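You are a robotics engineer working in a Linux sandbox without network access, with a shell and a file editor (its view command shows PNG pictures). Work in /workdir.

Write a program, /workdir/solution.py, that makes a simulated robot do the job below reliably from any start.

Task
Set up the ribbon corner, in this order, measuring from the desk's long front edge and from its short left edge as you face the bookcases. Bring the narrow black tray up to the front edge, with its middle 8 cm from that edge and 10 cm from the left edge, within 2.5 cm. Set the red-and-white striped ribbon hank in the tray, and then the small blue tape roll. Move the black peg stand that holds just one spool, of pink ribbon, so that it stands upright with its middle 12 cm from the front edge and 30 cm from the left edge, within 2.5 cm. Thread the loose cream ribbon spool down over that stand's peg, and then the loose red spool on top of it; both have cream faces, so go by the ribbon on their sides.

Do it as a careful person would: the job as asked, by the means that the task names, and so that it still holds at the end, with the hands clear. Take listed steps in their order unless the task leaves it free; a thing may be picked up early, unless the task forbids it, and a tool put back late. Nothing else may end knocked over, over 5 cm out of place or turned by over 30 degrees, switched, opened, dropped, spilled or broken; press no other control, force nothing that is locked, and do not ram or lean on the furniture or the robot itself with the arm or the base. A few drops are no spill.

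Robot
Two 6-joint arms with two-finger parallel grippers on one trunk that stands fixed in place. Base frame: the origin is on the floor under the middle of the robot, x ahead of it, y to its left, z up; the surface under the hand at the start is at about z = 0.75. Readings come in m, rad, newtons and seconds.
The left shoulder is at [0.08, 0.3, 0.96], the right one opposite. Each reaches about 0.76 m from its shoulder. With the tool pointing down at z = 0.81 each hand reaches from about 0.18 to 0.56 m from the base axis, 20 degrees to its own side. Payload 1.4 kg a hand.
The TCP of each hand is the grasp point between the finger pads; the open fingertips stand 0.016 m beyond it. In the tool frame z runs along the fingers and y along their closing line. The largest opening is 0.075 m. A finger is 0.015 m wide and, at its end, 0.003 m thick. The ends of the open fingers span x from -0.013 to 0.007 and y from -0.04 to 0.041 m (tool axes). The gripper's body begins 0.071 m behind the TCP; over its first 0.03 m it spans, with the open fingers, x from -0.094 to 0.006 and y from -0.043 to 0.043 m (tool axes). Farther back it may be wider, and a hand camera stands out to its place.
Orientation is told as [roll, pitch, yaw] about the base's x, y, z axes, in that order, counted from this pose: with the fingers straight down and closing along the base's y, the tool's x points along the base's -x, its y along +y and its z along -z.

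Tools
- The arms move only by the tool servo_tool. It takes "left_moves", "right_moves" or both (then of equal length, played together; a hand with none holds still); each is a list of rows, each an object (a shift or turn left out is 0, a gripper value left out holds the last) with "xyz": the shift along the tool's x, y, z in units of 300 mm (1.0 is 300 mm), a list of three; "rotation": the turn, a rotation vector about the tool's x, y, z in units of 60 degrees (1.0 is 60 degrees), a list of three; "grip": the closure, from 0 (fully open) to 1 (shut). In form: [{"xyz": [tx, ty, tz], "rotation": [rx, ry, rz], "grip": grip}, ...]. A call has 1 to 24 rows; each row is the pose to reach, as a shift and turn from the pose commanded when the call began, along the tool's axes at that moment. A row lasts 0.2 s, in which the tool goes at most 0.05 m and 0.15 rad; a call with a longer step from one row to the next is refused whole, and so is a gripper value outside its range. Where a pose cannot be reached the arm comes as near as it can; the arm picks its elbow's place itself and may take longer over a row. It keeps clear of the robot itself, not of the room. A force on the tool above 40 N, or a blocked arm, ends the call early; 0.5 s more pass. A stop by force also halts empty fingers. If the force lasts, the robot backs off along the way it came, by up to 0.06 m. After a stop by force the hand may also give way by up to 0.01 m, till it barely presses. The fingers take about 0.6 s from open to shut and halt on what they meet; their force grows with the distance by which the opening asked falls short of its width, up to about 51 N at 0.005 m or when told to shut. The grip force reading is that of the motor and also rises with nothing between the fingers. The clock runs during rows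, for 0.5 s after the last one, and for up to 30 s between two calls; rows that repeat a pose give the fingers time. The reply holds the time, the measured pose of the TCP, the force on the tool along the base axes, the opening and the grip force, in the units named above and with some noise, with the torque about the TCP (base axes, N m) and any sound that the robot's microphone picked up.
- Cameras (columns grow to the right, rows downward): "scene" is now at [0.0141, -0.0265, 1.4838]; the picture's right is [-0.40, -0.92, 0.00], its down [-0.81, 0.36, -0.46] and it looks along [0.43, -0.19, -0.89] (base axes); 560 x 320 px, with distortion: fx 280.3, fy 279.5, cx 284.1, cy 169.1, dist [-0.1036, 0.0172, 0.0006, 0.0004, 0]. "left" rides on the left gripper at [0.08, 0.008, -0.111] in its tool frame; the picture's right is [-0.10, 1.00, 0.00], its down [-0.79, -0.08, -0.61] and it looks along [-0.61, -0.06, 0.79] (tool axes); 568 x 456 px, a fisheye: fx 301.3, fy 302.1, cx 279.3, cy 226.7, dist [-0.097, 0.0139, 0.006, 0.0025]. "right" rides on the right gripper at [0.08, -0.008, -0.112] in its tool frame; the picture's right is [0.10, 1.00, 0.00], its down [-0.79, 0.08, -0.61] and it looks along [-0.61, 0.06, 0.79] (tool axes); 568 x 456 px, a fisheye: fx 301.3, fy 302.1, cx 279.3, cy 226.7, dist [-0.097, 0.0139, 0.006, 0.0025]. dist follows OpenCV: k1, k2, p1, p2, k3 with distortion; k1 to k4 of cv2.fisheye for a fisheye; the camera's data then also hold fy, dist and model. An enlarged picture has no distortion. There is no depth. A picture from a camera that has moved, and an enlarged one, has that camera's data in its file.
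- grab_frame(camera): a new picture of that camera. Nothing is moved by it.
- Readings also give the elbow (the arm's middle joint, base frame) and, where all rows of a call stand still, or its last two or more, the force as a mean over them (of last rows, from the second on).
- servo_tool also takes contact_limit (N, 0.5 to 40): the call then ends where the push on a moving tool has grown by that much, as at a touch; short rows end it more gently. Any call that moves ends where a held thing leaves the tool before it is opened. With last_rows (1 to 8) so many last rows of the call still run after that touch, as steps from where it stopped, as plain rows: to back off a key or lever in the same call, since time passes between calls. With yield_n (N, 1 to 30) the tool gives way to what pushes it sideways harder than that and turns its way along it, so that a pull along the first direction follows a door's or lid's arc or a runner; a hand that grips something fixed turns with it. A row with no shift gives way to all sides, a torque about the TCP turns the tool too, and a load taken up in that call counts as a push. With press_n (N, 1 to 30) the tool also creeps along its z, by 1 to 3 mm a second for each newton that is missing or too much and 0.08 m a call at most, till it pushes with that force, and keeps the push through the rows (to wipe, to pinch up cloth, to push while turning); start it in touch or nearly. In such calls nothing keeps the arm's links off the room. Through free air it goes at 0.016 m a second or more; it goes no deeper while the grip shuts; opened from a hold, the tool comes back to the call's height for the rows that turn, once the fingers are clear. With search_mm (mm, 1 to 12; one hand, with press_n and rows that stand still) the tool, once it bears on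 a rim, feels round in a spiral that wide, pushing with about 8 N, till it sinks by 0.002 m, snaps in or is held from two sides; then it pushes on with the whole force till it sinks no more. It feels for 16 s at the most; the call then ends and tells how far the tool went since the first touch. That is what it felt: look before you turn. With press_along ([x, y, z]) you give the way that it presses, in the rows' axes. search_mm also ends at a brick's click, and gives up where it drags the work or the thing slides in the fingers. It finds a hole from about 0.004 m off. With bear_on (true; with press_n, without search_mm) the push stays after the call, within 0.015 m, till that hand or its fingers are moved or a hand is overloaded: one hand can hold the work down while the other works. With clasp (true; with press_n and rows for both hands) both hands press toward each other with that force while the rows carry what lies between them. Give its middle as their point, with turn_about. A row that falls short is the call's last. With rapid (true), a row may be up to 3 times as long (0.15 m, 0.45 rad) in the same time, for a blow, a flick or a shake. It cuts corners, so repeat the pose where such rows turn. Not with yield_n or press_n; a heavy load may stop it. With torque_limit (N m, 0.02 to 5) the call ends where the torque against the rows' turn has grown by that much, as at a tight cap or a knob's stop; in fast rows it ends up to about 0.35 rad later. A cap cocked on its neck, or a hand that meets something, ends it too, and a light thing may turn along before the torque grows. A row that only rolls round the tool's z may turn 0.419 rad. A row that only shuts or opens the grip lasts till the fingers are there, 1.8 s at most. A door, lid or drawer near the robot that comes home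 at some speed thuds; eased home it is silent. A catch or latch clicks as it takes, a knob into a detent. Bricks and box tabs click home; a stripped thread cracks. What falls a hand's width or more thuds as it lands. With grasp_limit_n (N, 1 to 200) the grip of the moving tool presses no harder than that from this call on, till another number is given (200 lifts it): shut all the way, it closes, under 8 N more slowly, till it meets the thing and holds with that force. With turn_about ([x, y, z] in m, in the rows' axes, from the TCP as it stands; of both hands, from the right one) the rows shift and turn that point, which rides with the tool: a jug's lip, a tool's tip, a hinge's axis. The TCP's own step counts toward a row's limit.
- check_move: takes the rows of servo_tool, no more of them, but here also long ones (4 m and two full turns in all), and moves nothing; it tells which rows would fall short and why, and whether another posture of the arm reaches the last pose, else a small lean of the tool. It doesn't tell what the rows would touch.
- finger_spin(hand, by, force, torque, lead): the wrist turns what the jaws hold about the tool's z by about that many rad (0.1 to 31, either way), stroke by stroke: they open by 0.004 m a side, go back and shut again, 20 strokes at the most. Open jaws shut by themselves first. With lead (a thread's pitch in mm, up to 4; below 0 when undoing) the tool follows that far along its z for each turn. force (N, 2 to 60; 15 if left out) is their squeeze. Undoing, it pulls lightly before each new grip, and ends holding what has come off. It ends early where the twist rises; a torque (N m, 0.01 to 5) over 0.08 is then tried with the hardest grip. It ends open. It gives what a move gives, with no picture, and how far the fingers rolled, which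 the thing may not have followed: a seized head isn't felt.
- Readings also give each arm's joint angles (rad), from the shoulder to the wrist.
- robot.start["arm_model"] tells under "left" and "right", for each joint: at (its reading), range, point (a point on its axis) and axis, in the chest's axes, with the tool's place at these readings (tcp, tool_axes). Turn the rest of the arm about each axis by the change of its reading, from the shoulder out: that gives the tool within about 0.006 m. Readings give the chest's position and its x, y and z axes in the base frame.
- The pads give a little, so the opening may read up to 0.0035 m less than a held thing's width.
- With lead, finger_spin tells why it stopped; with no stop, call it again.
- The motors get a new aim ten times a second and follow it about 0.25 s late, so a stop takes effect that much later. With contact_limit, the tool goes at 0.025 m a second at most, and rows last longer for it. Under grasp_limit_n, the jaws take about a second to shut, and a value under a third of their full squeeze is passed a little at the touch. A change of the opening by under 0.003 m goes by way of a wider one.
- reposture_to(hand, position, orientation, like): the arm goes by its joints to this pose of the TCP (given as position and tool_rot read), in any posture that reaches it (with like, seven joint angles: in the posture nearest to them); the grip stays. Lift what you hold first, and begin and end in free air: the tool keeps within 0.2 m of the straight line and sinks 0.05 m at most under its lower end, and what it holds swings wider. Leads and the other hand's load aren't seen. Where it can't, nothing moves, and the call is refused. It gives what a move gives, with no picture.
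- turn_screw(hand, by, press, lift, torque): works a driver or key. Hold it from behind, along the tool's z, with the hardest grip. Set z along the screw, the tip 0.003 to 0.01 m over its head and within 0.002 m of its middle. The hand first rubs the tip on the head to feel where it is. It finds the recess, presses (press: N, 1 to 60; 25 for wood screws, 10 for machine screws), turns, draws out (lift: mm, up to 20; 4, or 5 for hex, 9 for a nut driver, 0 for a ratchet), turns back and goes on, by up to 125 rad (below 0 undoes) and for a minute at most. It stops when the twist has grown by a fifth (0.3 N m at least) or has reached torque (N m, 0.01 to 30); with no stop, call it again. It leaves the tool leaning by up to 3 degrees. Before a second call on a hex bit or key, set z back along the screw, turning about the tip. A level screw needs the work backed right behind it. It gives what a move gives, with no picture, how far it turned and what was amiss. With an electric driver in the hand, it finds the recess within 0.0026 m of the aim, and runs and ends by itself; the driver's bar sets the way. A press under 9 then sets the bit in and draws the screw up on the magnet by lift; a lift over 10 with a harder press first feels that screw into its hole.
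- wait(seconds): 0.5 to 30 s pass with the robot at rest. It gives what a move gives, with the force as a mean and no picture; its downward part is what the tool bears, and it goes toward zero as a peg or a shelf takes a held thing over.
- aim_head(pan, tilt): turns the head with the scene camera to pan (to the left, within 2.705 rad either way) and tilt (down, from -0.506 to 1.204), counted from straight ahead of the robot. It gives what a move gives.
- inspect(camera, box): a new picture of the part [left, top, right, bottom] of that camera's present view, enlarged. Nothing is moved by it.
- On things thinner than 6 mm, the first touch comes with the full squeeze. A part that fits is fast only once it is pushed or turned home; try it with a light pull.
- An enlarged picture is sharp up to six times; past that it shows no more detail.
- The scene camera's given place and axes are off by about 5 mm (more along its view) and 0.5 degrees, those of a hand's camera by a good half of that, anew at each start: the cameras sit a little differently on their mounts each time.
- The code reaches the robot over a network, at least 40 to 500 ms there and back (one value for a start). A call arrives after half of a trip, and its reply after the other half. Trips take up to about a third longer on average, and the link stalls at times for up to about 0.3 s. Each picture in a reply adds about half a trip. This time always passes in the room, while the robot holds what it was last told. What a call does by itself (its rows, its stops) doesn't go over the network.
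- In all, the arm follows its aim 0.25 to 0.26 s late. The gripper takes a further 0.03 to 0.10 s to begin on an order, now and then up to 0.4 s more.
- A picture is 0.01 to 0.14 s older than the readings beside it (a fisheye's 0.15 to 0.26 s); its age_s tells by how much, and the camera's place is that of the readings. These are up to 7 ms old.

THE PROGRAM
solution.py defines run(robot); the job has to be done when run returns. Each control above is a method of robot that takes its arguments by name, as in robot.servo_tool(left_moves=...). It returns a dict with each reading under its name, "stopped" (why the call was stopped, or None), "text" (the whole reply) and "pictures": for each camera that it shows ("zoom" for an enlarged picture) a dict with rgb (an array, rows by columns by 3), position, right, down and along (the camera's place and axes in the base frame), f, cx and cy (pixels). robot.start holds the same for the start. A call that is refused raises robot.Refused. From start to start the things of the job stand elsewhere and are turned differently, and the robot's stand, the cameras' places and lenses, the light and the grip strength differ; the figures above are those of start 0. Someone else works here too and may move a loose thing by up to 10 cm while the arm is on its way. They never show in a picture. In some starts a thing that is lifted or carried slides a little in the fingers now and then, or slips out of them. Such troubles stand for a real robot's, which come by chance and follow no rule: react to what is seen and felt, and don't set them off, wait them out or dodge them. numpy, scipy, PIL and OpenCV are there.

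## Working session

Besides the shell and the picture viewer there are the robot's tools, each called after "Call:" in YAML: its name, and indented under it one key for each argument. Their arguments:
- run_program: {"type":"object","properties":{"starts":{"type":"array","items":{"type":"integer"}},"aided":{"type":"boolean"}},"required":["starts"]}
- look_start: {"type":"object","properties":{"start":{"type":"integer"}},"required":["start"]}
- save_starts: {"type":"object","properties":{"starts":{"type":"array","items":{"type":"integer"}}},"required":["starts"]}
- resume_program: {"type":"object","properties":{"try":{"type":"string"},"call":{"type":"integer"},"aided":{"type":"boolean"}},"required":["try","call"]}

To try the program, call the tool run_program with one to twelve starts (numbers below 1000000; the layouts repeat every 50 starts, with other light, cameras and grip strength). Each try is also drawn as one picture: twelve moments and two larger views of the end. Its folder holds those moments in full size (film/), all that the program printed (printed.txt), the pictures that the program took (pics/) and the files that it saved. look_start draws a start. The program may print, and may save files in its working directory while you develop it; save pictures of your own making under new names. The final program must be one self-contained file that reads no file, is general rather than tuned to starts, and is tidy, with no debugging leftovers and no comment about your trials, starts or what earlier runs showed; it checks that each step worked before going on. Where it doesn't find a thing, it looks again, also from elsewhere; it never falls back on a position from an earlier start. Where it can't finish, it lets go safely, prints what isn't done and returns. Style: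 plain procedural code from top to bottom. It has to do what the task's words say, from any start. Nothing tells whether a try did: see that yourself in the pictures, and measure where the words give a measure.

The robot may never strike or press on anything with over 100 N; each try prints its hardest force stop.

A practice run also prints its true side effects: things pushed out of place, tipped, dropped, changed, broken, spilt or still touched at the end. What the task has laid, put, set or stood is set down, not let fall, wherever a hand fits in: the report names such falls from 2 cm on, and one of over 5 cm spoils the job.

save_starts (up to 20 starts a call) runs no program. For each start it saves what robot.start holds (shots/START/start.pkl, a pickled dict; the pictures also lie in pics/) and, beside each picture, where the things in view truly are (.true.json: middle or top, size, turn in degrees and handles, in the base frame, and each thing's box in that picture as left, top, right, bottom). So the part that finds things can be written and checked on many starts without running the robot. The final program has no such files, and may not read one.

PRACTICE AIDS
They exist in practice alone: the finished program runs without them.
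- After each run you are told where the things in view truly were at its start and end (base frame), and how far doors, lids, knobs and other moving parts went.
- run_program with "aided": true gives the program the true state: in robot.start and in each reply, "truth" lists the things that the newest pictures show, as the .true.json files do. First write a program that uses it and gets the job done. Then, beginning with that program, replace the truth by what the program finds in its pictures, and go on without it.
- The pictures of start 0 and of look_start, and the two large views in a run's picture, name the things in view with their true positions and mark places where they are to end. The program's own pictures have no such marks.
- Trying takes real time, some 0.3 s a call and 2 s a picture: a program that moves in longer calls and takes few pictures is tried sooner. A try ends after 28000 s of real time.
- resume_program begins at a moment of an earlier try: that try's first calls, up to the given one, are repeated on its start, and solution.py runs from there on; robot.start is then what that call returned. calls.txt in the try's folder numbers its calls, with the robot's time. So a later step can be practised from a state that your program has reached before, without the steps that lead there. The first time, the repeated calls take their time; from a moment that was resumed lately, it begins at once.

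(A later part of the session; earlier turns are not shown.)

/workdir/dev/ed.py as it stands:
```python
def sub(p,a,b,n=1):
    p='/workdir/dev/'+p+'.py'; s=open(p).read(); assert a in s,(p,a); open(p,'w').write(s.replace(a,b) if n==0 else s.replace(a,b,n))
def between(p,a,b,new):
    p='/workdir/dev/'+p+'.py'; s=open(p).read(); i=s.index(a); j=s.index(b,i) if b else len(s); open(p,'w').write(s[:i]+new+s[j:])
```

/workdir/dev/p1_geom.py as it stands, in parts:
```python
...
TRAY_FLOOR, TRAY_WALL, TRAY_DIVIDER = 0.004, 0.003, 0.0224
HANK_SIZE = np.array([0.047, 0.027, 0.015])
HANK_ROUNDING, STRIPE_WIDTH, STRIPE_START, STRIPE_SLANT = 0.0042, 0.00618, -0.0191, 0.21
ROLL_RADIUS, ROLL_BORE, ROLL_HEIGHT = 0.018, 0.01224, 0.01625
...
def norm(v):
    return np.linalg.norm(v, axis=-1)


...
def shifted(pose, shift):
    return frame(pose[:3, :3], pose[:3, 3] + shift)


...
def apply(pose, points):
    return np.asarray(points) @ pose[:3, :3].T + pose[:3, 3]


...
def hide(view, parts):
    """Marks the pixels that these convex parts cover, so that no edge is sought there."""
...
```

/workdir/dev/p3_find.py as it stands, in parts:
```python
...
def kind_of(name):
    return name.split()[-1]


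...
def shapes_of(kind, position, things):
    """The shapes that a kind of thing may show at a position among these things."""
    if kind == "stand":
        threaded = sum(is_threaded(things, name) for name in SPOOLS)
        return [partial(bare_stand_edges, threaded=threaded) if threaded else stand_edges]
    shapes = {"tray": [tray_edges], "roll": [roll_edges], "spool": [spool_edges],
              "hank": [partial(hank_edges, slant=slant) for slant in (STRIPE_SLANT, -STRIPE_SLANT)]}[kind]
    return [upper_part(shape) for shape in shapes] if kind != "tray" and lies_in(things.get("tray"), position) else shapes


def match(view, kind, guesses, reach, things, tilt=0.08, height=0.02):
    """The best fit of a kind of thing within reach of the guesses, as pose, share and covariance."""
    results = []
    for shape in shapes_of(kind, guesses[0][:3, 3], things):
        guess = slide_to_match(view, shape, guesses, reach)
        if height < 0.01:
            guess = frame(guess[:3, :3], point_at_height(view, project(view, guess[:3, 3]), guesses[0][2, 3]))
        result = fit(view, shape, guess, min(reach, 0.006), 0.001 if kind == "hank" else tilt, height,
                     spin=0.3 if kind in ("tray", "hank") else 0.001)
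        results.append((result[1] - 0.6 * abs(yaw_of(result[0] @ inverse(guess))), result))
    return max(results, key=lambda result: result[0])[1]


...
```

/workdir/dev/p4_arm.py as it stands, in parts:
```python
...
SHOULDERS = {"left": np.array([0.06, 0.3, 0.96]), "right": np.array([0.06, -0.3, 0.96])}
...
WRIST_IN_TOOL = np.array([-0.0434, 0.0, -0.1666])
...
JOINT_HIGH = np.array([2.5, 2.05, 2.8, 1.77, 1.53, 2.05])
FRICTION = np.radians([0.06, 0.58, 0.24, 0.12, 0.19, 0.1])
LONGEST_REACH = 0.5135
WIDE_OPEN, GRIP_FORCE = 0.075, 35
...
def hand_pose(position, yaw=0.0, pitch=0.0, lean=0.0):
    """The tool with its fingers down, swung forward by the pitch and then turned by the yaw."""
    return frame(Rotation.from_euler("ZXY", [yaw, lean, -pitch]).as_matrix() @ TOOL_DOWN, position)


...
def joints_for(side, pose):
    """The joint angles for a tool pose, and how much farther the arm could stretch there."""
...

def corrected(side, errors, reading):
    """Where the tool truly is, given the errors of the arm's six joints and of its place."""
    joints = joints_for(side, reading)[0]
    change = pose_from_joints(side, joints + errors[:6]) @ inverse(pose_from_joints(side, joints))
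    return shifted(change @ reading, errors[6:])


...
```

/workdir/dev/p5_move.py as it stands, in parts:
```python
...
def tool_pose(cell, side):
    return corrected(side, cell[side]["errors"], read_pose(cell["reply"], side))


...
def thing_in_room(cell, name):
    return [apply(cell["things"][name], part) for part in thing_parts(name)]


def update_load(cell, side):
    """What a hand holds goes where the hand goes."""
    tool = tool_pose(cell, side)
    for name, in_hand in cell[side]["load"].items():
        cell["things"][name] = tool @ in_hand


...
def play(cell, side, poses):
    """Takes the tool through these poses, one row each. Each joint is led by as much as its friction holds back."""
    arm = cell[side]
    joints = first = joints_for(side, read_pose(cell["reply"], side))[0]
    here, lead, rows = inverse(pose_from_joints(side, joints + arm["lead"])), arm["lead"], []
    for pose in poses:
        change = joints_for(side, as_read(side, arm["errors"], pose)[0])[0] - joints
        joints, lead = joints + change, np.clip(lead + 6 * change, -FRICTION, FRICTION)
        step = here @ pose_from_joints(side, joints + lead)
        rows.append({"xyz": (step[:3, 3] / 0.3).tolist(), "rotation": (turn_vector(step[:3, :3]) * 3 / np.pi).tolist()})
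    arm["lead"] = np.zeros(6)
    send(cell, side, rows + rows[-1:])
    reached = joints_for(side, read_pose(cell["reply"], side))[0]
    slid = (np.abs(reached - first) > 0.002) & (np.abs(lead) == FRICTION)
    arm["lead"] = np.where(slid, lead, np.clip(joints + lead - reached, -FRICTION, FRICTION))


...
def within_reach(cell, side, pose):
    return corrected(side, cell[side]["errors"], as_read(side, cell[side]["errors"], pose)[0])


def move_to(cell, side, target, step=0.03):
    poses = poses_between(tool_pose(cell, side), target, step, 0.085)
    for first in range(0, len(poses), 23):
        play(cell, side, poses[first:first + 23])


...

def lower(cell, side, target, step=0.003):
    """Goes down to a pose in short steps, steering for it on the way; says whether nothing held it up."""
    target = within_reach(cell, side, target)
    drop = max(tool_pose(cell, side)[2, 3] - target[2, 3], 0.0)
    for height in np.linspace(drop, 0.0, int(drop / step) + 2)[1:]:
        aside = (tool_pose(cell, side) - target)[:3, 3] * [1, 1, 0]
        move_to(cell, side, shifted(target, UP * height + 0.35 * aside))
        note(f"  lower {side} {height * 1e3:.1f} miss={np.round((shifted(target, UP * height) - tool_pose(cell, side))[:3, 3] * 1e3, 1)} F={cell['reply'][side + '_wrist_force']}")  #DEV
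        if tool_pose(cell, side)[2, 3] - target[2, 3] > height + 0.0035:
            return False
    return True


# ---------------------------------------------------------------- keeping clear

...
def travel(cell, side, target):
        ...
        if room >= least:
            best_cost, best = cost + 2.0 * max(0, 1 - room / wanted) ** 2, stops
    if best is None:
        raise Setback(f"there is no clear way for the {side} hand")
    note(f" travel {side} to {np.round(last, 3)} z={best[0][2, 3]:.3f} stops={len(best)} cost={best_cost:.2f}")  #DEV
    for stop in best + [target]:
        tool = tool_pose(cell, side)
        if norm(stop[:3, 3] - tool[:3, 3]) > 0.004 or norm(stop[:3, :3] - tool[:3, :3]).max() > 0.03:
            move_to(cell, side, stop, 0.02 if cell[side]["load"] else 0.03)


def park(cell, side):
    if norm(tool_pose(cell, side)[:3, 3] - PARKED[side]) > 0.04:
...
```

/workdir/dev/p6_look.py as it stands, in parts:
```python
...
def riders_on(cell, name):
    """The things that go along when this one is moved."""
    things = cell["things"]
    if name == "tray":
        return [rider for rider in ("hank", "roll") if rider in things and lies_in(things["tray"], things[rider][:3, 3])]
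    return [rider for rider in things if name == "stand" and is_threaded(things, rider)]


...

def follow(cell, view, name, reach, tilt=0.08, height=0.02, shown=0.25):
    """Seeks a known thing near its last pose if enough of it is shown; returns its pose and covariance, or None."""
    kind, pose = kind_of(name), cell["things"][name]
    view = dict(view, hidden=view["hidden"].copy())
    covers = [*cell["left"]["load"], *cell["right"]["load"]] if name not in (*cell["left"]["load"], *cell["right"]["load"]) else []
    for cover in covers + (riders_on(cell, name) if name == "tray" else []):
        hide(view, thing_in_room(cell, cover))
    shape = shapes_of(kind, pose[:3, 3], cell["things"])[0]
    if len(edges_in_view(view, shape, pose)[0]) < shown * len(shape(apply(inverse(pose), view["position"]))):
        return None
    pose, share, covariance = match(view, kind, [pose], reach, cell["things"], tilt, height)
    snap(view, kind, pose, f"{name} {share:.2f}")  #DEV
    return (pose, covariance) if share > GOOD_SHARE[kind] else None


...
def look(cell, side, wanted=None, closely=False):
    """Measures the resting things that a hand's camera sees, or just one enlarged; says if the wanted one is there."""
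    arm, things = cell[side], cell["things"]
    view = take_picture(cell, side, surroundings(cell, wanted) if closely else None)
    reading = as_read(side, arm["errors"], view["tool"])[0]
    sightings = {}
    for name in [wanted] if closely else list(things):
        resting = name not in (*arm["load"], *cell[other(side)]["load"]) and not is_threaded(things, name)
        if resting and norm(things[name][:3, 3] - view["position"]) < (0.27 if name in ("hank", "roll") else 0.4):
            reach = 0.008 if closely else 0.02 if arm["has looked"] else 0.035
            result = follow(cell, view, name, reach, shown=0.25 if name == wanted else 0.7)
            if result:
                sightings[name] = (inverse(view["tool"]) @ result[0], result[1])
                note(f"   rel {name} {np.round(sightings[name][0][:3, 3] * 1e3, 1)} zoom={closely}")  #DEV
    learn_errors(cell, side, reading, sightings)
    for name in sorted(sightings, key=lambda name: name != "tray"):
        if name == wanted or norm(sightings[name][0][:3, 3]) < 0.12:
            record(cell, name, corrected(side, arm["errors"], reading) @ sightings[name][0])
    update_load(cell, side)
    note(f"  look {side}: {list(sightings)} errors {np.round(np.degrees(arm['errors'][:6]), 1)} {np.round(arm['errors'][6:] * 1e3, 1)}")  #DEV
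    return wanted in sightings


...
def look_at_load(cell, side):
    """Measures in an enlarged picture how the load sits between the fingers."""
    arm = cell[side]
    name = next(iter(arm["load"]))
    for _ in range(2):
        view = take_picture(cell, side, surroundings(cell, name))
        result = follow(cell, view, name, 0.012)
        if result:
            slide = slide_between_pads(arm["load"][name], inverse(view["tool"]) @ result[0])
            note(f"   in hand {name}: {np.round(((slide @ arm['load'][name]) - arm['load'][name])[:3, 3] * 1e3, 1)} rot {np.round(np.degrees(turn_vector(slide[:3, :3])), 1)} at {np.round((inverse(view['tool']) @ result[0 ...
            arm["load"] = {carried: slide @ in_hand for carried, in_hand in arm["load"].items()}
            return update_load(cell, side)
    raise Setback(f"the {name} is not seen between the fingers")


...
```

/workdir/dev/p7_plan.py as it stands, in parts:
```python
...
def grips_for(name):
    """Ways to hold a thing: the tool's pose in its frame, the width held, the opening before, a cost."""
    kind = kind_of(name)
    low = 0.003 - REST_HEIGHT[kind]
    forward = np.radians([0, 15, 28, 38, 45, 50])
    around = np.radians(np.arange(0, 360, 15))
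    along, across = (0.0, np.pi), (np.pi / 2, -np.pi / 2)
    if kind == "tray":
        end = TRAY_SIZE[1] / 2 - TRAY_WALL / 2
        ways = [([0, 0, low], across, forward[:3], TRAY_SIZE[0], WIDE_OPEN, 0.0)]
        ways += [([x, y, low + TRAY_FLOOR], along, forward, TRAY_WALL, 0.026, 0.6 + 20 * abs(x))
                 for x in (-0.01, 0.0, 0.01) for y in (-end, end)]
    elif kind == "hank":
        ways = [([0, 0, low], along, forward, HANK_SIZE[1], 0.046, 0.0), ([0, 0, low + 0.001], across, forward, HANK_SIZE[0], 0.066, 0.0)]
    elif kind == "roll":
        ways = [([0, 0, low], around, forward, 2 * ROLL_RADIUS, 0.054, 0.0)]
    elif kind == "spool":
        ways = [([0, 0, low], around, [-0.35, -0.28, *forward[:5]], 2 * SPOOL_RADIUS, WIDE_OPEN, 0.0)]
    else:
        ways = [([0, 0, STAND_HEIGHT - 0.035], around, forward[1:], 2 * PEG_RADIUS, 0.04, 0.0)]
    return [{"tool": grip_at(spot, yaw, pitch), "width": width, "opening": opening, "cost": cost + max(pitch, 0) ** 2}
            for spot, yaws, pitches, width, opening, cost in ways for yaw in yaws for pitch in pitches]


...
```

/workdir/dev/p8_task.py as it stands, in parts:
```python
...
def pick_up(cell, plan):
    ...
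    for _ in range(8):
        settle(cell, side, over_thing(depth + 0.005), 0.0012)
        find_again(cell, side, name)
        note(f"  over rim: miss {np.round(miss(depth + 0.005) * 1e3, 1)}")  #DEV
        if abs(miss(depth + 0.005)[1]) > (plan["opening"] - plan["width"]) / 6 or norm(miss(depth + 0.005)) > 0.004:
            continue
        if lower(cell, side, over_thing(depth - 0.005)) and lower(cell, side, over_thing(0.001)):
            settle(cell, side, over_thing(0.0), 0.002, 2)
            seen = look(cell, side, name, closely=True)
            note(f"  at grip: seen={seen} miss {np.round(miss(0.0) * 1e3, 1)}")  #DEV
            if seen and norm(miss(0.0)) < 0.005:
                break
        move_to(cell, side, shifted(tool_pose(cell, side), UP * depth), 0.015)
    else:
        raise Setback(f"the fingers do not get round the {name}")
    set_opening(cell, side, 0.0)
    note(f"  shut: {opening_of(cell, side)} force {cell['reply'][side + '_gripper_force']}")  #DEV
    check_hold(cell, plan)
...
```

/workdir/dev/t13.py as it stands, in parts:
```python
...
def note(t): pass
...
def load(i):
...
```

```bash
cd /workdir && ls runs | tail -20; ls runs/025_start7; ls dev; python3 -c "
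import pickle
d=pickle.load(open('runs/025_start7/fric.pkl','rb'))
print(type(d), len(d)); print(d[0] if isinstance(d,list) else list(d.items())[0])
"
```

```text
011_start0
012_start0
013_start0
014_start0
015_start0
016_start0
017_start0
018_start0
019_start0
020_start0
021_start0
022_start0
023_start1
023_start2
023_start4
024_start21
024_start3
024_start7
025_start21
025_start7
calls.txt
dev_log.txt
film
film.png
fric.pkl
pics
printed.txt
solution.py
base.py
build.py
devlog.py
ed.py
exp1.py
exp2.py
exp3.py
exp4.py
exp5.py
exp6.py
exp7.py
h1.py
h2.py
lg.sh
p1_geom.py
p2_fit.py
p3_find.py
p4_arm.py
p5_move.py
p6_look.py
p7_plan.py
p8_task.py
sh.py
t1.py
t10.py
t11.py
t12.py
t13.py
t14.py
t15.py
t16.py
t17.py
t18.py
t19.py
t2.py
t20.py
t21.py
t22.py
t23.py
t24.py
t25.py
t3.py
t4.py
t5.py
t6.py
t7.py
t8.py
t9.py
tools.py
v1.py
v2.py
<class 'list'> 3
[[ 0.00000000e+00  0.00000000e+00  0.00000000e+00  0.00000000e+00
   0.00000000e+00  0.00000000e+00  1.63448315e-03 -1.97400205e-02
   2.56642461e-02 -5.92620932e-03 -1.49378257e-05 -1.63441610e-03
   4.30000000e+00 -9.00000000e-01 -4.00000000e-01]
 [ 1.25000000e-01  2.50000000e-01 -2.50000000e-01  1.25000000e-01
   1.25000000e-01  1.25000000e-01  6.90292710e-02  9.07427736e-02
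  -9.69998299e-02  1.20323387e-01  9.42054187e-03 -6.91083050e-02
   2.40000000e+00 -1.10000000e+00 -2.00000000e-01]
 [ 2.50000000e-01  5.00000000e-01 -5.00000000e-01  2.50000000e-01
   2.50000000e-01  2.50000000e-01  3.99331637e-01  8.45489339e-02
  -8.89342984e-02  1.18003270e-01  7.05811272e-03 -3.99402527e-01
   2.20000000e+00 -1.10000000e+00 -4.00000000e-01]
 [ 3.75000000e-01  7.50000000e-01 -7.50000000e-01  3.75000000e-01
   3.75000000e-01  3.75000000e-01  6.68842668e-01  3.58665856e-02
  -1.79258710e-02  2.40527587e-01  3.08691392e-01 -3.25338980e-01
  -1.70000000e+00 -3.00000000e-01 -8.00000000e-01]
 [ 5.00000000e-01  1.00000000e+00 -1.00000000e+00  5.00000000e-01
   5.00000000e-01  5.00000000e-01  9.09483274e-01  1.44230997e-01
  -5.00091082e-01  5.68045851e-01  1.89556036e-01 -2.79415593e-01
  -3.40000000e+00 -1.10000000e+00  5.00000000e-01]
 [ 6.25000000e-01  1.25000000e+00 -1.25000000e+00  6.25000000e-01
   6.25000000e-01  6.25000000e-01  7.81973042e-01  1.67018321e-01
  -5.78344458e-01  5.95246446e-01  5.33676008e-01  1.97573102e-02
  -3.80000000e+00 -1.20000000e+00  6.00000000e-01]
 [ 7.50000000e-01  1.50000000e+00 -1.50000000e+00  7.50000000e-01
   7.50000000e-01  7.50000000e-01  8.69531007e-01  4.64601534e-01
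  -7.89541936e-01  5.07939258e-01  5.33156152e-01 -6.78039601e-02
  -3.60000000e+00 -1.00000000e-01 -1.20000000e+00]
 [ 8.75000000e-01  1.75000000e+00 -1.75000000e+00  8.75000000e-01
   8.75000000e-01  8.75000000e-01  8.94921622e-01  5.81658594e-01
  -8.94444946e-01  5.97649997e-01  7.15283922e-01  1.35772377e-01
  -3.10000000e+00 -1.70000000e+00  3.00000000e-01]
 [ 1.00000000e+00  2.00000000e+00 -2.00000000e+00  1.00000000e+00
   1.00000000e+00  1.00000000e+00  1.00545675e+00  1.13809243e+00
  -1.67208969e+00  1.10120537e+00  8.53290084e-01  5.40765550e-01
  -3.00000000e+00 -7.00000000e-01  7.00000000e-01]
 [ 8.75000000e-01  1.75000000e+00 -1.75000000e+00  8.75000000e-01
   8.75000000e-01  8.75000000e-01  1.02591838e+00  1.14857784e+00
  -1.71123612e+00  1.12584474e+00  8.53471144e-01  2.91088470e-01
  -2.00000000e-01 -5.00000000e-01 -3.00000000e-01]
 [ 7.50000000e-01  1.50000000e+00 -1.50000000e+00  7.50000000e-01
   7.50000000e-01  7.50000000e-01  1.04375653e+00  1.15063252e+00
  -1.71395120e+00  1.12621774e+00  8.53483411e-01  2.73248012e-01
   1.90000000e+00  0.00000000e+00  2.00000000e-01]
 [ 6.25000000e-01  1.25000000e+00 -1.25000000e+00  6.25000000e-01
   6.25000000e-01  6.25000000e-01  9.96083589e-01  1.00406608e+00
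  -1.28578413e+00  6.16049640e-01  8.34715430e-01  2.63648541e-01
   6.50000000e+00  9.00000000e-01 -2.00000000e-01]
 [ 5.00000000e-01  1.00000000e+00 -1.00000000e+00  5.00000000e-01
   5.00000000e-01  5.00000000e-01  9.48986082e-01  7.77883714e-01
  -7.87640708e-01  3.64359229e-01  5.48332573e-01 -3.27326808e-02
   2.50000000e+00  2.00000000e-01  0.00000000e+00]
 [ 3.75000000e-01  7.50000000e-01 -7.50000000e-01  3.75000000e-01
   3.75000000e-01  3.75000000e-01  9.48986082e-01  7.77883714e-01
  -7.87640708e-01  3.64359229e-01  5.48332573e-01 -3.27326808e-02
   2.80000000e+00  2.00000000e-01 -9.00000000e-01]
 [ 2.50000000e-01  5.00000000e-01 -5.00000000e-01  2.50000000e-01
   2.50000000e-01  2.50000000e-01  8.56422837e-01  4.92278006e-01
  -6.49127786e-01  3.48545326e-01  4.18088031e-01 -2.26490538e-01
   4.10000000e+00 -8.00000000e-01  1.00000000e-01]
 [ 1.25000000e-01  2.50000000e-01 -2.50000000e-01  1.25000000e-01
   1.25000000e-01  1.25000000e-01  7.92274184e-01  9.30513964e-02
  -3.26751731e-01  3.11809259e-01  4.08222561e-01 -1.62271224e-01
   3.00000000e+00  7.00000000e-01  0.00000000e+00]
 [ 0.00000000e+00  0.00000000e+00  0.00000000e+00  0.00000000e+00
   0.00000000e+00  0.00000000e+00  7.73175502e-01 -1.20664997e-01
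  -1.97528978e-01  2.92525251e-01  2.84035636e-01 -1.43009917e-01
   3.40000000e+00  5.00000000e-01 -6.00000000e-01]
 [-1.25000000e-01 -2.50000000e-01  2.50000000e-01 -1.25000000e-01
  -1.25000000e-01 -1.25000000e-01  5.24713467e-01 -4.08122364e-01
   3.26270532e-01  6.47984566e-02  1.66301206e-01 -5.24735010e-01
   3.60000000e+00  1.50000000e+00  3.00000000e-01]
 [-2.50000000e-01 -5.00000000e-01  5.00000000e-01 -2.50000000e-01
  -2.50000000e-01 -2.50000000e-01  4.86432018e-01 -5.26343727e-01
   4.32680816e-01 -3.75308879e-02  1.55125181e-01 -5.43633914e-01
   3.20000000e+00  6.00000000e-01 -3.00000000e-01]
 [-3.75000000e-01 -7.50000000e-01  7.50000000e-01 -3.75000000e-01
  -3.75000000e-01 -3.75000000e-01  4.13111036e-01 -9.02702774e-01
   9.05874185e-01 -1.75252048e-01 -2.68368347e-02 -9.85838444e-01
   4.00000000e+00  9.00000000e-01  6.00000000e-01]
 [-5.00000000e-01 -1.00000000e+00  1.00000000e+00 -5.00000000e-01
  -5.00000000e-01 -5.00000000e-01  2.70746926e-01 -9.14273732e-01
   9.20579660e-01 -1.66328580e-01 -1.42531066e-01 -1.12994604e+00
   2.50000000e+00  5.00000000e-01 -1.40000000e+00]
 [-6.25000000e-01 -1.25000000e+00  1.25000000e+00 -6.25000000e-01
  -6.25000000e-01 -6.25000000e-01  8.13095640e-02 -1.39157524e+00
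   1.21155819e+00 -4.92407433e-01 -2.00483950e-01 -1.28335208e+00
   2.20000000e+00  8.00000000e-01  2.00000000e-01]
 [-7.50000000e-01 -1.50000000e+00  1.50000000e+00 -7.50000000e-01
  -7.50000000e-01 -7.50000000e-01  9.30556433e-02 -1.66180651e+00
   1.42424595e+00 -5.93472837e-01 -3.32020256e-01 -1.23744122e+00
   2.90000000e+00  0.00000000e+00 -5.00000000e-01]
 [-8.75000000e-01 -1.75000000e+00  1.75000000e+00 -8.75000000e-01
  -8.75000000e-01 -8.75000000e-01 -1.91682837e-01 -1.77006320e+00
   1.71356447e+00 -7.74526697e-01 -3.32061401e-01 -1.23918117e+00
   3.10000000e+00  3.00000000e-01 -5.00000000e-01]
 [-1.00000000e+00 -2.00000000e+00  2.00000000e+00 -1.00000000e+00
  -1.00000000e+00 -1.00000000e+00 -3.23048476e-01 -2.43937315e+00
   2.11899231e+00 -8.38487843e-01 -4.89360222e-01 -1.45059212e+00
   5.00000000e+00  5.00000000e-01 -4.00000000e-01]
 [-8.75000000e-01 -1.75000000e+00  1.75000000e+00 -8.75000000e-01
  -8.75000000e-01 -8.75000000e-01 -2.44265107e-01 -2.44632899e+00
   2.23620777e+00 -1.06202782e+00 -5.04629699e-01 -1.52895030e+00
   3.80000000e+00  5.00000000e-01  0.00000000e+00]
 [-7.50000000e-01 -1.50000000e+00  1.50000000e+00 -7.50000000e-01
  -7.50000000e-01 -7.50000000e-01 -1.96706536e-01 -2.26335323e+00
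   2.03454308e+00 -8.67560884e-01 -5.36990340e-01 -1.34802277e+00
  -1.60000000e+00 -1.00000000e+00  4.00000000e-01]
 [-6.25000000e-01 -1.25000000e+00  1.25000000e+00 -6.25000000e-01
  -6.25000000e-01 -6.25000000e-01 -1.23635241e-01 -2.23631467e+00
   2.00060080e+00 -8.60059920e-01 -5.39055744e-01 -1.42106731e+00
  -3.50000000e+00 -6.00000000e-01 -1.20000000e+00]
 [-5.00000000e-01 -1.00000000e+00  1.00000000e+00 -5.00000000e-01
  -5.00000000e-01 -5.00000000e-01  6.51302438e-03 -2.13848528e+00
   1.81603798e+00 -9.96221562e-01 -6.16454678e-01 -1.26409729e+00
  -3.80000000e+00 -3.00000000e-01 -9.00000000e-01]
 [-3.75000000e-01 -7.50000000e-01  7.50000000e-01 -3.75000000e-01
  -3.75000000e-01 -3.75000000e-01 -2.71858843e-02 -1.78313855e+00
   1.31238736e+00 -5.70064911e-01 -5.25936634e-01 -1.17400306e+00
  -2.50000000e+00 -3.00000000e-01 -2.00000000e-01]
 [-2.50000000e-01 -5.00000000e-01  5.00000000e-01 -2.50000000e-01
  -2.50000000e-01 -2.50000000e-01 -5.07483431e-02 -1.22888802e+00
   8.26931509e-01 -2.59519488e-01 -3.06928486e-01 -9.22225915e-01
  -3.20000000e+00 -7.00000000e-01 -3.00000000e-01]
 [-1.25000000e-01 -2.50000000e-01  2.50000000e-01 -1.25000000e-01
  -1.25000000e-01 -1.25000000e-01  1.29300954e-02 -1.10250258e+00
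   6.65635594e-01 -2.24344511e-01 -3.08245384e-01 -9.85891284e-01
  -3.30000000e+00 -8.00000000e-01 -8.00000000e-01]
 [ 0.00000000e+00  0.00000000e+00  0.00000000e+00  0.00000000e+00
   0.00000000e+00  0.00000000e+00  4.66999478e-02 -1.08582800e+00
   6.44495073e-01 -2.43679542e-01 -7.01318958e-02 -5.04054625e-01
  -2.00000000e+00  2.00000000e-01  8.00000000e-01]
 [ 1.25000000e-01  2.50000000e-01 -2.50000000e-01  1.25000000e-01
   1.25000000e-01  1.25000000e-01  1.36461794e-01 -1.09677573e+00
   6.58482237e-01 -2.46719112e-01 -6.96081517e-02 -4.79230436e-01
  -3.70000000e+00  1.00000000e-01 -7.00000000e-01]
 [ 2.50000000e-01  5.00000000e-01 -5.00000000e-01  2.50000000e-01
   2.50000000e-01  2.50000000e-01  2.25721571e-01 -5.21162123e-01
   2.12255104e-01  1.37203392e-01 -2.10844810e-02 -5.12004847e-01
  -3.10000000e+00 -1.70000000e+00 -7.00000000e-01]
 [ 3.75000000e-01  7.50000000e-01 -7.50000000e-01  3.75000000e-01
   3.75000000e-01  3.75000000e-01  5.24764057e-01 -3.85096117e-01
  -1.09809099e-01  1.94381052e-01  1.45504057e-01 -6.61370142e-02
  -4.10000000e+00  1.00000000e-01 -1.00000000e-01]
 [ 5.00000000e-01  1.00000000e+00 -1.00000000e+00  5.00000000e-01
   5.00000000e-01  5.00000000e-01  5.53889569e-01 -3.40913243e-01
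  -2.68042474e-01  3.08322351e-01  1.45085090e-01 -9.52597176e-02
  -3.30000000e+00 -4.00000000e-01 -6.00000000e-01]
 [ 6.25000000e-01  1.25000000e+00 -1.25000000e+00  6.25000000e-01
   6.25000000e-01  6.25000000e-01  7.01789044e-01  1.03296728e-01
  -6.15603765e-01  4.96656781e-01  1.69492236e-01 -1.86160701e-01
  -3.40000000e+00 -6.00000000e-01  4.00000000e-01]
 [ 7.50000000e-01  1.50000000e+00 -1.50000000e+00  7.50000000e-01
   7.50000000e-01  7.50000000e-01  9.01858638e-01  5.92990220e-01
  -1.02384144e+00  6.83166352e-01  4.25238652e-01  1.86423098e-01
   2.00000000e-01  3.00000000e-01 -1.00000000e-01]
 [ 8.75000000e-01  1.75000000e+00 -1.75000000e+00  8.75000000e-01
   8.75000000e-01  8.75000000e-01  1.04882364e+00  5.50566404e-01
  -9.68247375e-01  6.69716576e-01  4.25085267e-01  1.54048810e-01
  -1.10000000e+00 -1.10000000e+00 -7.00000000e-01]
 [ 1.00000000e+00  2.00000000e+00 -2.00000000e+00  1.00000000e+00
   1.00000000e+00  1.00000000e+00  1.20267060e+00  5.82302344e-01
  -1.09896085e+00  8.12258788e-01  6.01471151e-01  2.29222000e-01
  -3.20000000e+00 -8.00000000e-01 -4.00000000e-01]]
```

```bash
cd /workdir && diff runs/025_start7/solution.py solution.py | head -50; cat dev/ed.py dev/build.py
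```

```text
1596,1615d1595
< 
< 
< def run(robot):
<     import pickle
<     cell = new_cell(robot); _DEV["cell"] = cell
<     side = "left"; out = []
<     move_to(cell, side, shifted(tool_pose(cell, side), UP * 0.03))
<     for place, pitch in (([0.33, 0.33, 0.86], 0.0), ([0.5, 0.36, 0.86], 0.3), ([0.66, 0.36, 0.86], 0.7)):
<         move_to(cell, side, hand_pose(place, 0.0, pitch))
<         q0 = joints_for(side, read_pose(cell["reply"], side))[0]
<         cmd = q0.copy(); rec = []
<         seq = list(np.arange(0, 2.01, 0.25)) + list(np.arange(1.75, -2.01, -0.25)) + list(np.arange(-1.75, 2.01, 0.25))
<         for a in seq:
<             new = q0 + np.radians(a) * np.array([0.5, 1, -1, 0.5, 0.5, 0.5])
<             step = inverse(pose_from_joints(side, cmd)) @ pose_from_joints(side, new); cmd = new
<             row = {"xyz": (step[:3, 3] / 0.3).tolist(), "rotation": (turn_vector(step[:3, :3]) * 3 / np.pi).tolist()}
<             send(cell, side, [row, row])
<             rec.append([*np.degrees(cmd - q0), *np.degrees(joints_for(side, read_pose(cell["reply"], side))[0] - q0), *cell["reply"]["left_wrist_force"]])
<         out.append(np.array(rec))
<     pickle.dump(out, open("fric.pkl", "wb"))
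def sub(p,a,b,n=1):
    p='/workdir/dev/'+p+'.py'; s=open(p).read(); assert a in s,(p,a); open(p,'w').write(s.replace(a,b) if n==0 else s.replace(a,b,n))
def between(p,a,b,new):
    p='/workdir/dev/'+p+'.py'; s=open(p).read(); i=s.index(a); j=s.index(b,i) if b else len(s); open(p,'w').write(s[:i]+new+s[j:])
import sys,re
final = len(sys.argv)>1 and sys.argv[1]=='final'
parts=['p1_geom','p2_fit','p3_find','p4_arm']+([] if final else ['devlog'])+['p5_move','p6_look','p7_plan','p8_task']
src=''.join(open(f'/workdir/dev/{p}.py').read().rstrip('\n')+'\n\n\n' for p in parts).rstrip('\n')+'\n'
if final: src=''.join(l for l in src.splitlines(True) if not l.rstrip().endswith('#DEV'))
open('/workdir/solution.py','w').write(src)
compile(src,'solution.py','exec'); print(len(src.splitlines()),'lines')
```

```bash
cd /workdir && cat > dev/t26.py <<'EOF'
import pickle, numpy as np
src=''.join(open(f'/workdir/dev/{p}.py').read()+'\n' for p in ['p1_geom','p2_fit','p3_find','p4_arm']); exec(src)
np.set_printoptions(precision=2, suppress=True, linewidth=200)
for run in ('025_start7','025_start21'):
    d=pickle.load(open(f'/workdir/runs/{run}/fric.pkl','rb'))
    for (place,pitch),rec in zip((([0.33, 0.33, 0.86], 0.0), ([0.5, 0.36, 0.86], 0.3), ([0.66, 0.36, 0.86], 0.7)),d):
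        p=hand_pose(place,0,pitch); q,_=joints_for('left',p); w=apply(p,WRIST_IN_TOOL)-SHOULDERS['left']
        lag=rec[:,:6]-rec[:,6:12]
        down=lag[15:25].mean(0); up=lag[31:41].mean(0)
        print(run,'wrist',w.round(3),'q',np.degrees(q),'half',np.abs(up-down)/2,'sd',(lag[15:25].std(0)+lag[31:41].std(0))/2)
EOF
python3 dev/t26.py
```

```text
025_start7 wrist [0.31 0.03 0.07] q [  5.47  15.35 101.53  63.13   0.    -5.47] half [0.32 0.51 0.35 0.19 0.34 0.12] sd [0.07 0.15 0.13 0.07 0.1  0.15]
025_start7 wrist [0.43 0.06 0.07] q [ 7.9  35.44 71.23 56.3  -2.33 -7.55] half [0.13 0.82 0.37 0.07 0.2  0.28] sd [0.07 0.15 0.23 0.14 0.11 0.11]
025_start7 wrist [0.53 0.06 0.06] q [ 6.51 53.91 45.99 40.17 -4.19 -4.99] half [0.21 0.86 0.25 0.07 0.26 0.17] sd [0.06 0.21 0.37 0.23 0.09 0.09]
025_start21 wrist [0.31 0.03 0.07] q [  5.47  15.35 101.53  63.13   0.    -5.47] half [0.22 0.42 0.3  0.21 0.25 0.29] sd [0.09 0.19 0.21 0.13 0.11 0.09]
025_start21 wrist [0.43 0.06 0.07] q [ 7.9  35.44 71.23 56.3  -2.33 -7.55] half [0.22 0.79 0.39 0.14 0.27 0.25] sd [0.07 0.12 0.2  0.13 0.15 0.12]
025_start21 wrist [0.53 0.06 0.06] q [ 6.51 53.91 45.99 40.17 -4.19 -4.99] half [0.21 0.85 0.29 0.16 0.12 0.24] sd [0.07 0.23 0.47 0.29 0.11 0.08]
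```

```bash
cd /workdir && cp -r dev dev_bak_0600 && cat > /tmp/e1.py <<'EOF'
exec(open('dev/ed.py').read())
sub('p4_arm', 'FRICTION = np.radians([0.06, 0.58, 0.24, 0.12, 0.19, 0.1])\n', '')
sub('p4_arm', 'def corrected(side, errors, reading):', '''def friction_at(joints):
    """By how much each joint trails its command; the shoulder's share grows with the weight that it bears."""
    return np.radians([0.14, 0.3 + 0.68 * max(np.sin(joints[1]), 0.0), 0.3, 0.13, 0.2, 0.15])


def corrected(side, errors, reading):''')
sub('p5_move', '''        joints, lead = joints + change, np.clip(lead + 6 * change, -FRICTION, FRICTION)
''', '''        joints = joints + change
        friction = friction_at(joints)
        lead = np.clip(lead + 8 * change, -friction, friction)
''')
sub('p5_move', '(np.abs(lead) == FRICTION)', '(np.abs(lead) == friction)')
sub('p5_move', 'np.clip(joints + lead - reached, -FRICTION, FRICTION)', 'np.clip(joints + lead - reached, -friction, friction)')
between('p5_move', 'def lower(', '# ---------------------------------------------------------------- keeping clear', '''def lower(cell, side, target, step=0.003):
    """Goes down to a pose in short steps, steering for it on the way; says whether nothing held it up."""
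    target, heights = within_reach(cell, side, target), []
    while True:
        off = (tool_pose(cell, side) - target)[:3, 3]
        heights.append(off[2])
        note(f"  lower {side} off={np.round(off * 1e3, 1)} F={cell['reply'][side + '_wrist_force']}")  #DEV
        if off[2] < 0.001 or (len(heights) > 3 and heights[-4] - off[2] < 0.002):
            return off[2] < 0.003
        move_to(cell, side, shifted(target, [*0.35 * off[:2], max(off[2] - step, 0.0)]))


''')
sub('p5_move', '''            move_to(cell, side, stop, 0.02 if cell[side]["load"] else 0.03)
''', '''            move_to(cell, side, stop, 0.02 if cell[side]["load"] else 0.03)
            if not cell[side]["has looked"] and stop is not target:
                look(cell, side)
''')
# hank
sub('p1_geom', 'HANK_SIZE = np.array([0.047, 0.027, 0.015])', 'HANK_SIZE = np.array([0.047, 0.0276, 0.015])')
sub('p1_geom', '0.0042, 0.00618, -0.0191, 0.21', '0.0046, 0.006245, -0.0194, 0.204')
sub('p3_find', '''    for shape in shapes_of(kind, guesses[0][:3, 3], things):
''', '''    for rank, shape in enumerate(shapes_of(kind, guesses[0][:3, 3], things)):
''')
sub('p3_find', 'results.append((result[1] - 0.6 *', 'results.append((result[1] - 0.15 * rank - 0.6 *')
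sub('p3_find', '"""The shapes that a kind of thing may show at a position among these things."""', '"""The shapes that a kind of thing may show at a position among these things, the likeliest first."""')
sub('p7_plan', '([0, 0, low + 0.001], across', '([0, 0, low + 0.0025], across')
between('p6_look', 'def follow(', '    shape = shapes_of(kind, pose', '''def covers_of(cell, view, name):
    """The other things that may come between a camera and this one."""
    distances = {thing: norm(pose[:3, 3] - view["position"]) for thing, pose in cell["things"].items()}
    held, riders = [*cell["left"]["load"], *cell["right"]["load"]], riders_on(cell, name)
    nearer = [thing for thing in distances if (thing in held or distances[thing] < distances[name])
              and name not in (thing, *riders_on(cell, thing)) and thing not in riders]
    return nearer + (riders if name == "tray" else [])


def follow(cell, view, name, reach, tilt=0.08, height=0.02, shown=0.25):
    """Seeks a known thing near its last pose if enough of it is shown; returns its pose and covariance, or None."""
    kind, pose = kind_of(name), cell["things"][name]
    view = dict(view, hidden=view["hidden"].copy())
    for cover in covers_of(cell, view, name):
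        hide(view, thing_in_room(cell, cover))
''')
sub('p6_look', '''    """Measures in an enlarged picture how the load sits between the fingers."""
    arm = cell[side]
    name = next(iter(arm["load"]))
''', '''    """Measures in an enlarged picture how the load sits between the fingers; the soft hank is squeezed out of shape for that."""
    arm = cell[side]
    name = next(iter(arm["load"]))
    if name == "hank":
        return
''')
sub('p6_look', '            return update_load(cell, side)\n', '            update_load(cell, side)\n            return\n')
sub('p8_task', 'seen = look(cell, side, name, closely=True)\n', 'seen = look(cell, side, name, closely=True) or look(cell, side, name)\n')
EOF
python3 /tmp/e1.py && grep -n "riders_on" dev/p6_look.py && sed -n 1,60p dev/t13.py
```

```text
44:def riders_on(cell, name):
57:    for rider in riders_on(cell, name) if name in things else []:
65:    held, riders = [*cell["left"]["load"], *cell["right"]["load"]], riders_on(cell, name)
67:              and name not in (thing, *riders_on(cell, thing)) and thing not in riders]
import os,sys
os.chdir('/tmp'); exec(open('/workdir/solution.py').read()); os.chdir('/workdir'); exec(open('dev/tools.py').read())
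def note(t): pass
class Rb: pass
def load(i):
    rb=Rb(); rb.start=pickle.load(open(f'shots/{i}/start.pkl','rb')); cell=new_cell(rb)
    T=[]
    for c in ('scene','left','right'): T+=json.load(open(f'shots/{i}/pics/000_{c}.true.json'))['things']
    g=lambda n:list({tuple(x['centre']):x for x in T if x['name']==n and 'centre' in x}.values())
    dk=g('white packing desk')[0]; cell['desk']=upright([dk['centre'][0]-0.475,dk['centre'][1]+1.15,0.75])
    sp=sorted([s for s in g('ribbon spool') if s['centre'][2]<0.765],key=lambda s:s['centre'][0])
    for n,t in zip(NAMES,[g('ribbon tray')[0],g('striped ribbon hank')[0],g('washi tape roll')[0],g('tall ribbon stand')[0],sp[1],sp[0]]):
        record(cell,n,upright(t['centre'],np.radians(t['yaw'])))
    cell['scene lens']=prepared(rb.start['pictures']['scene'])
    cell['parcels']=find_parcels(cell['scene lens'],cell['desk'])
    return cell
if __name__=='__main__' and len(sys.argv)>1:
  LOG=[]
  def pick_up(cell,plan): 
    h=hand_numbers(cell['things'][plan['name']]@plan['tool']); p=hand_numbers(plan['goal']@plan['tool'])
    LOG.append(f"{plan['name'][:5]}:{plan['side'][0]} p{np.degrees(h[4]):.0f} y{np.degrees(h[3]):.0f}>{np.degrees(p[3]):.0f} c{plan['cost']:.1f}")
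  def fin(cell,plan): cell['things'][plan['name']]=plan['goal']
  set_down=fin
  def set_in_tray(cell,plan): fin(cell,plan)
  def thread(cell,plan,watches): fin(cell,plan)
  def watch_peg(cell,side): pass
  for i in range(int(sys.argv[1]),int(sys.argv[2])):
    cell=load(i); LOG.clear(); t0=time.time()
    for _ in range(10):
        todo=[n for n in NAMES if not is_done(cell,n)]
        if not todo: break
        try: do_step(cell,todo[0])
        except Setback as e: LOG.append(str(e)); break
    print(i,len(LOG),'|'.join(LOG),'%.0fs'%(time.time()-t0),flush=True)
```

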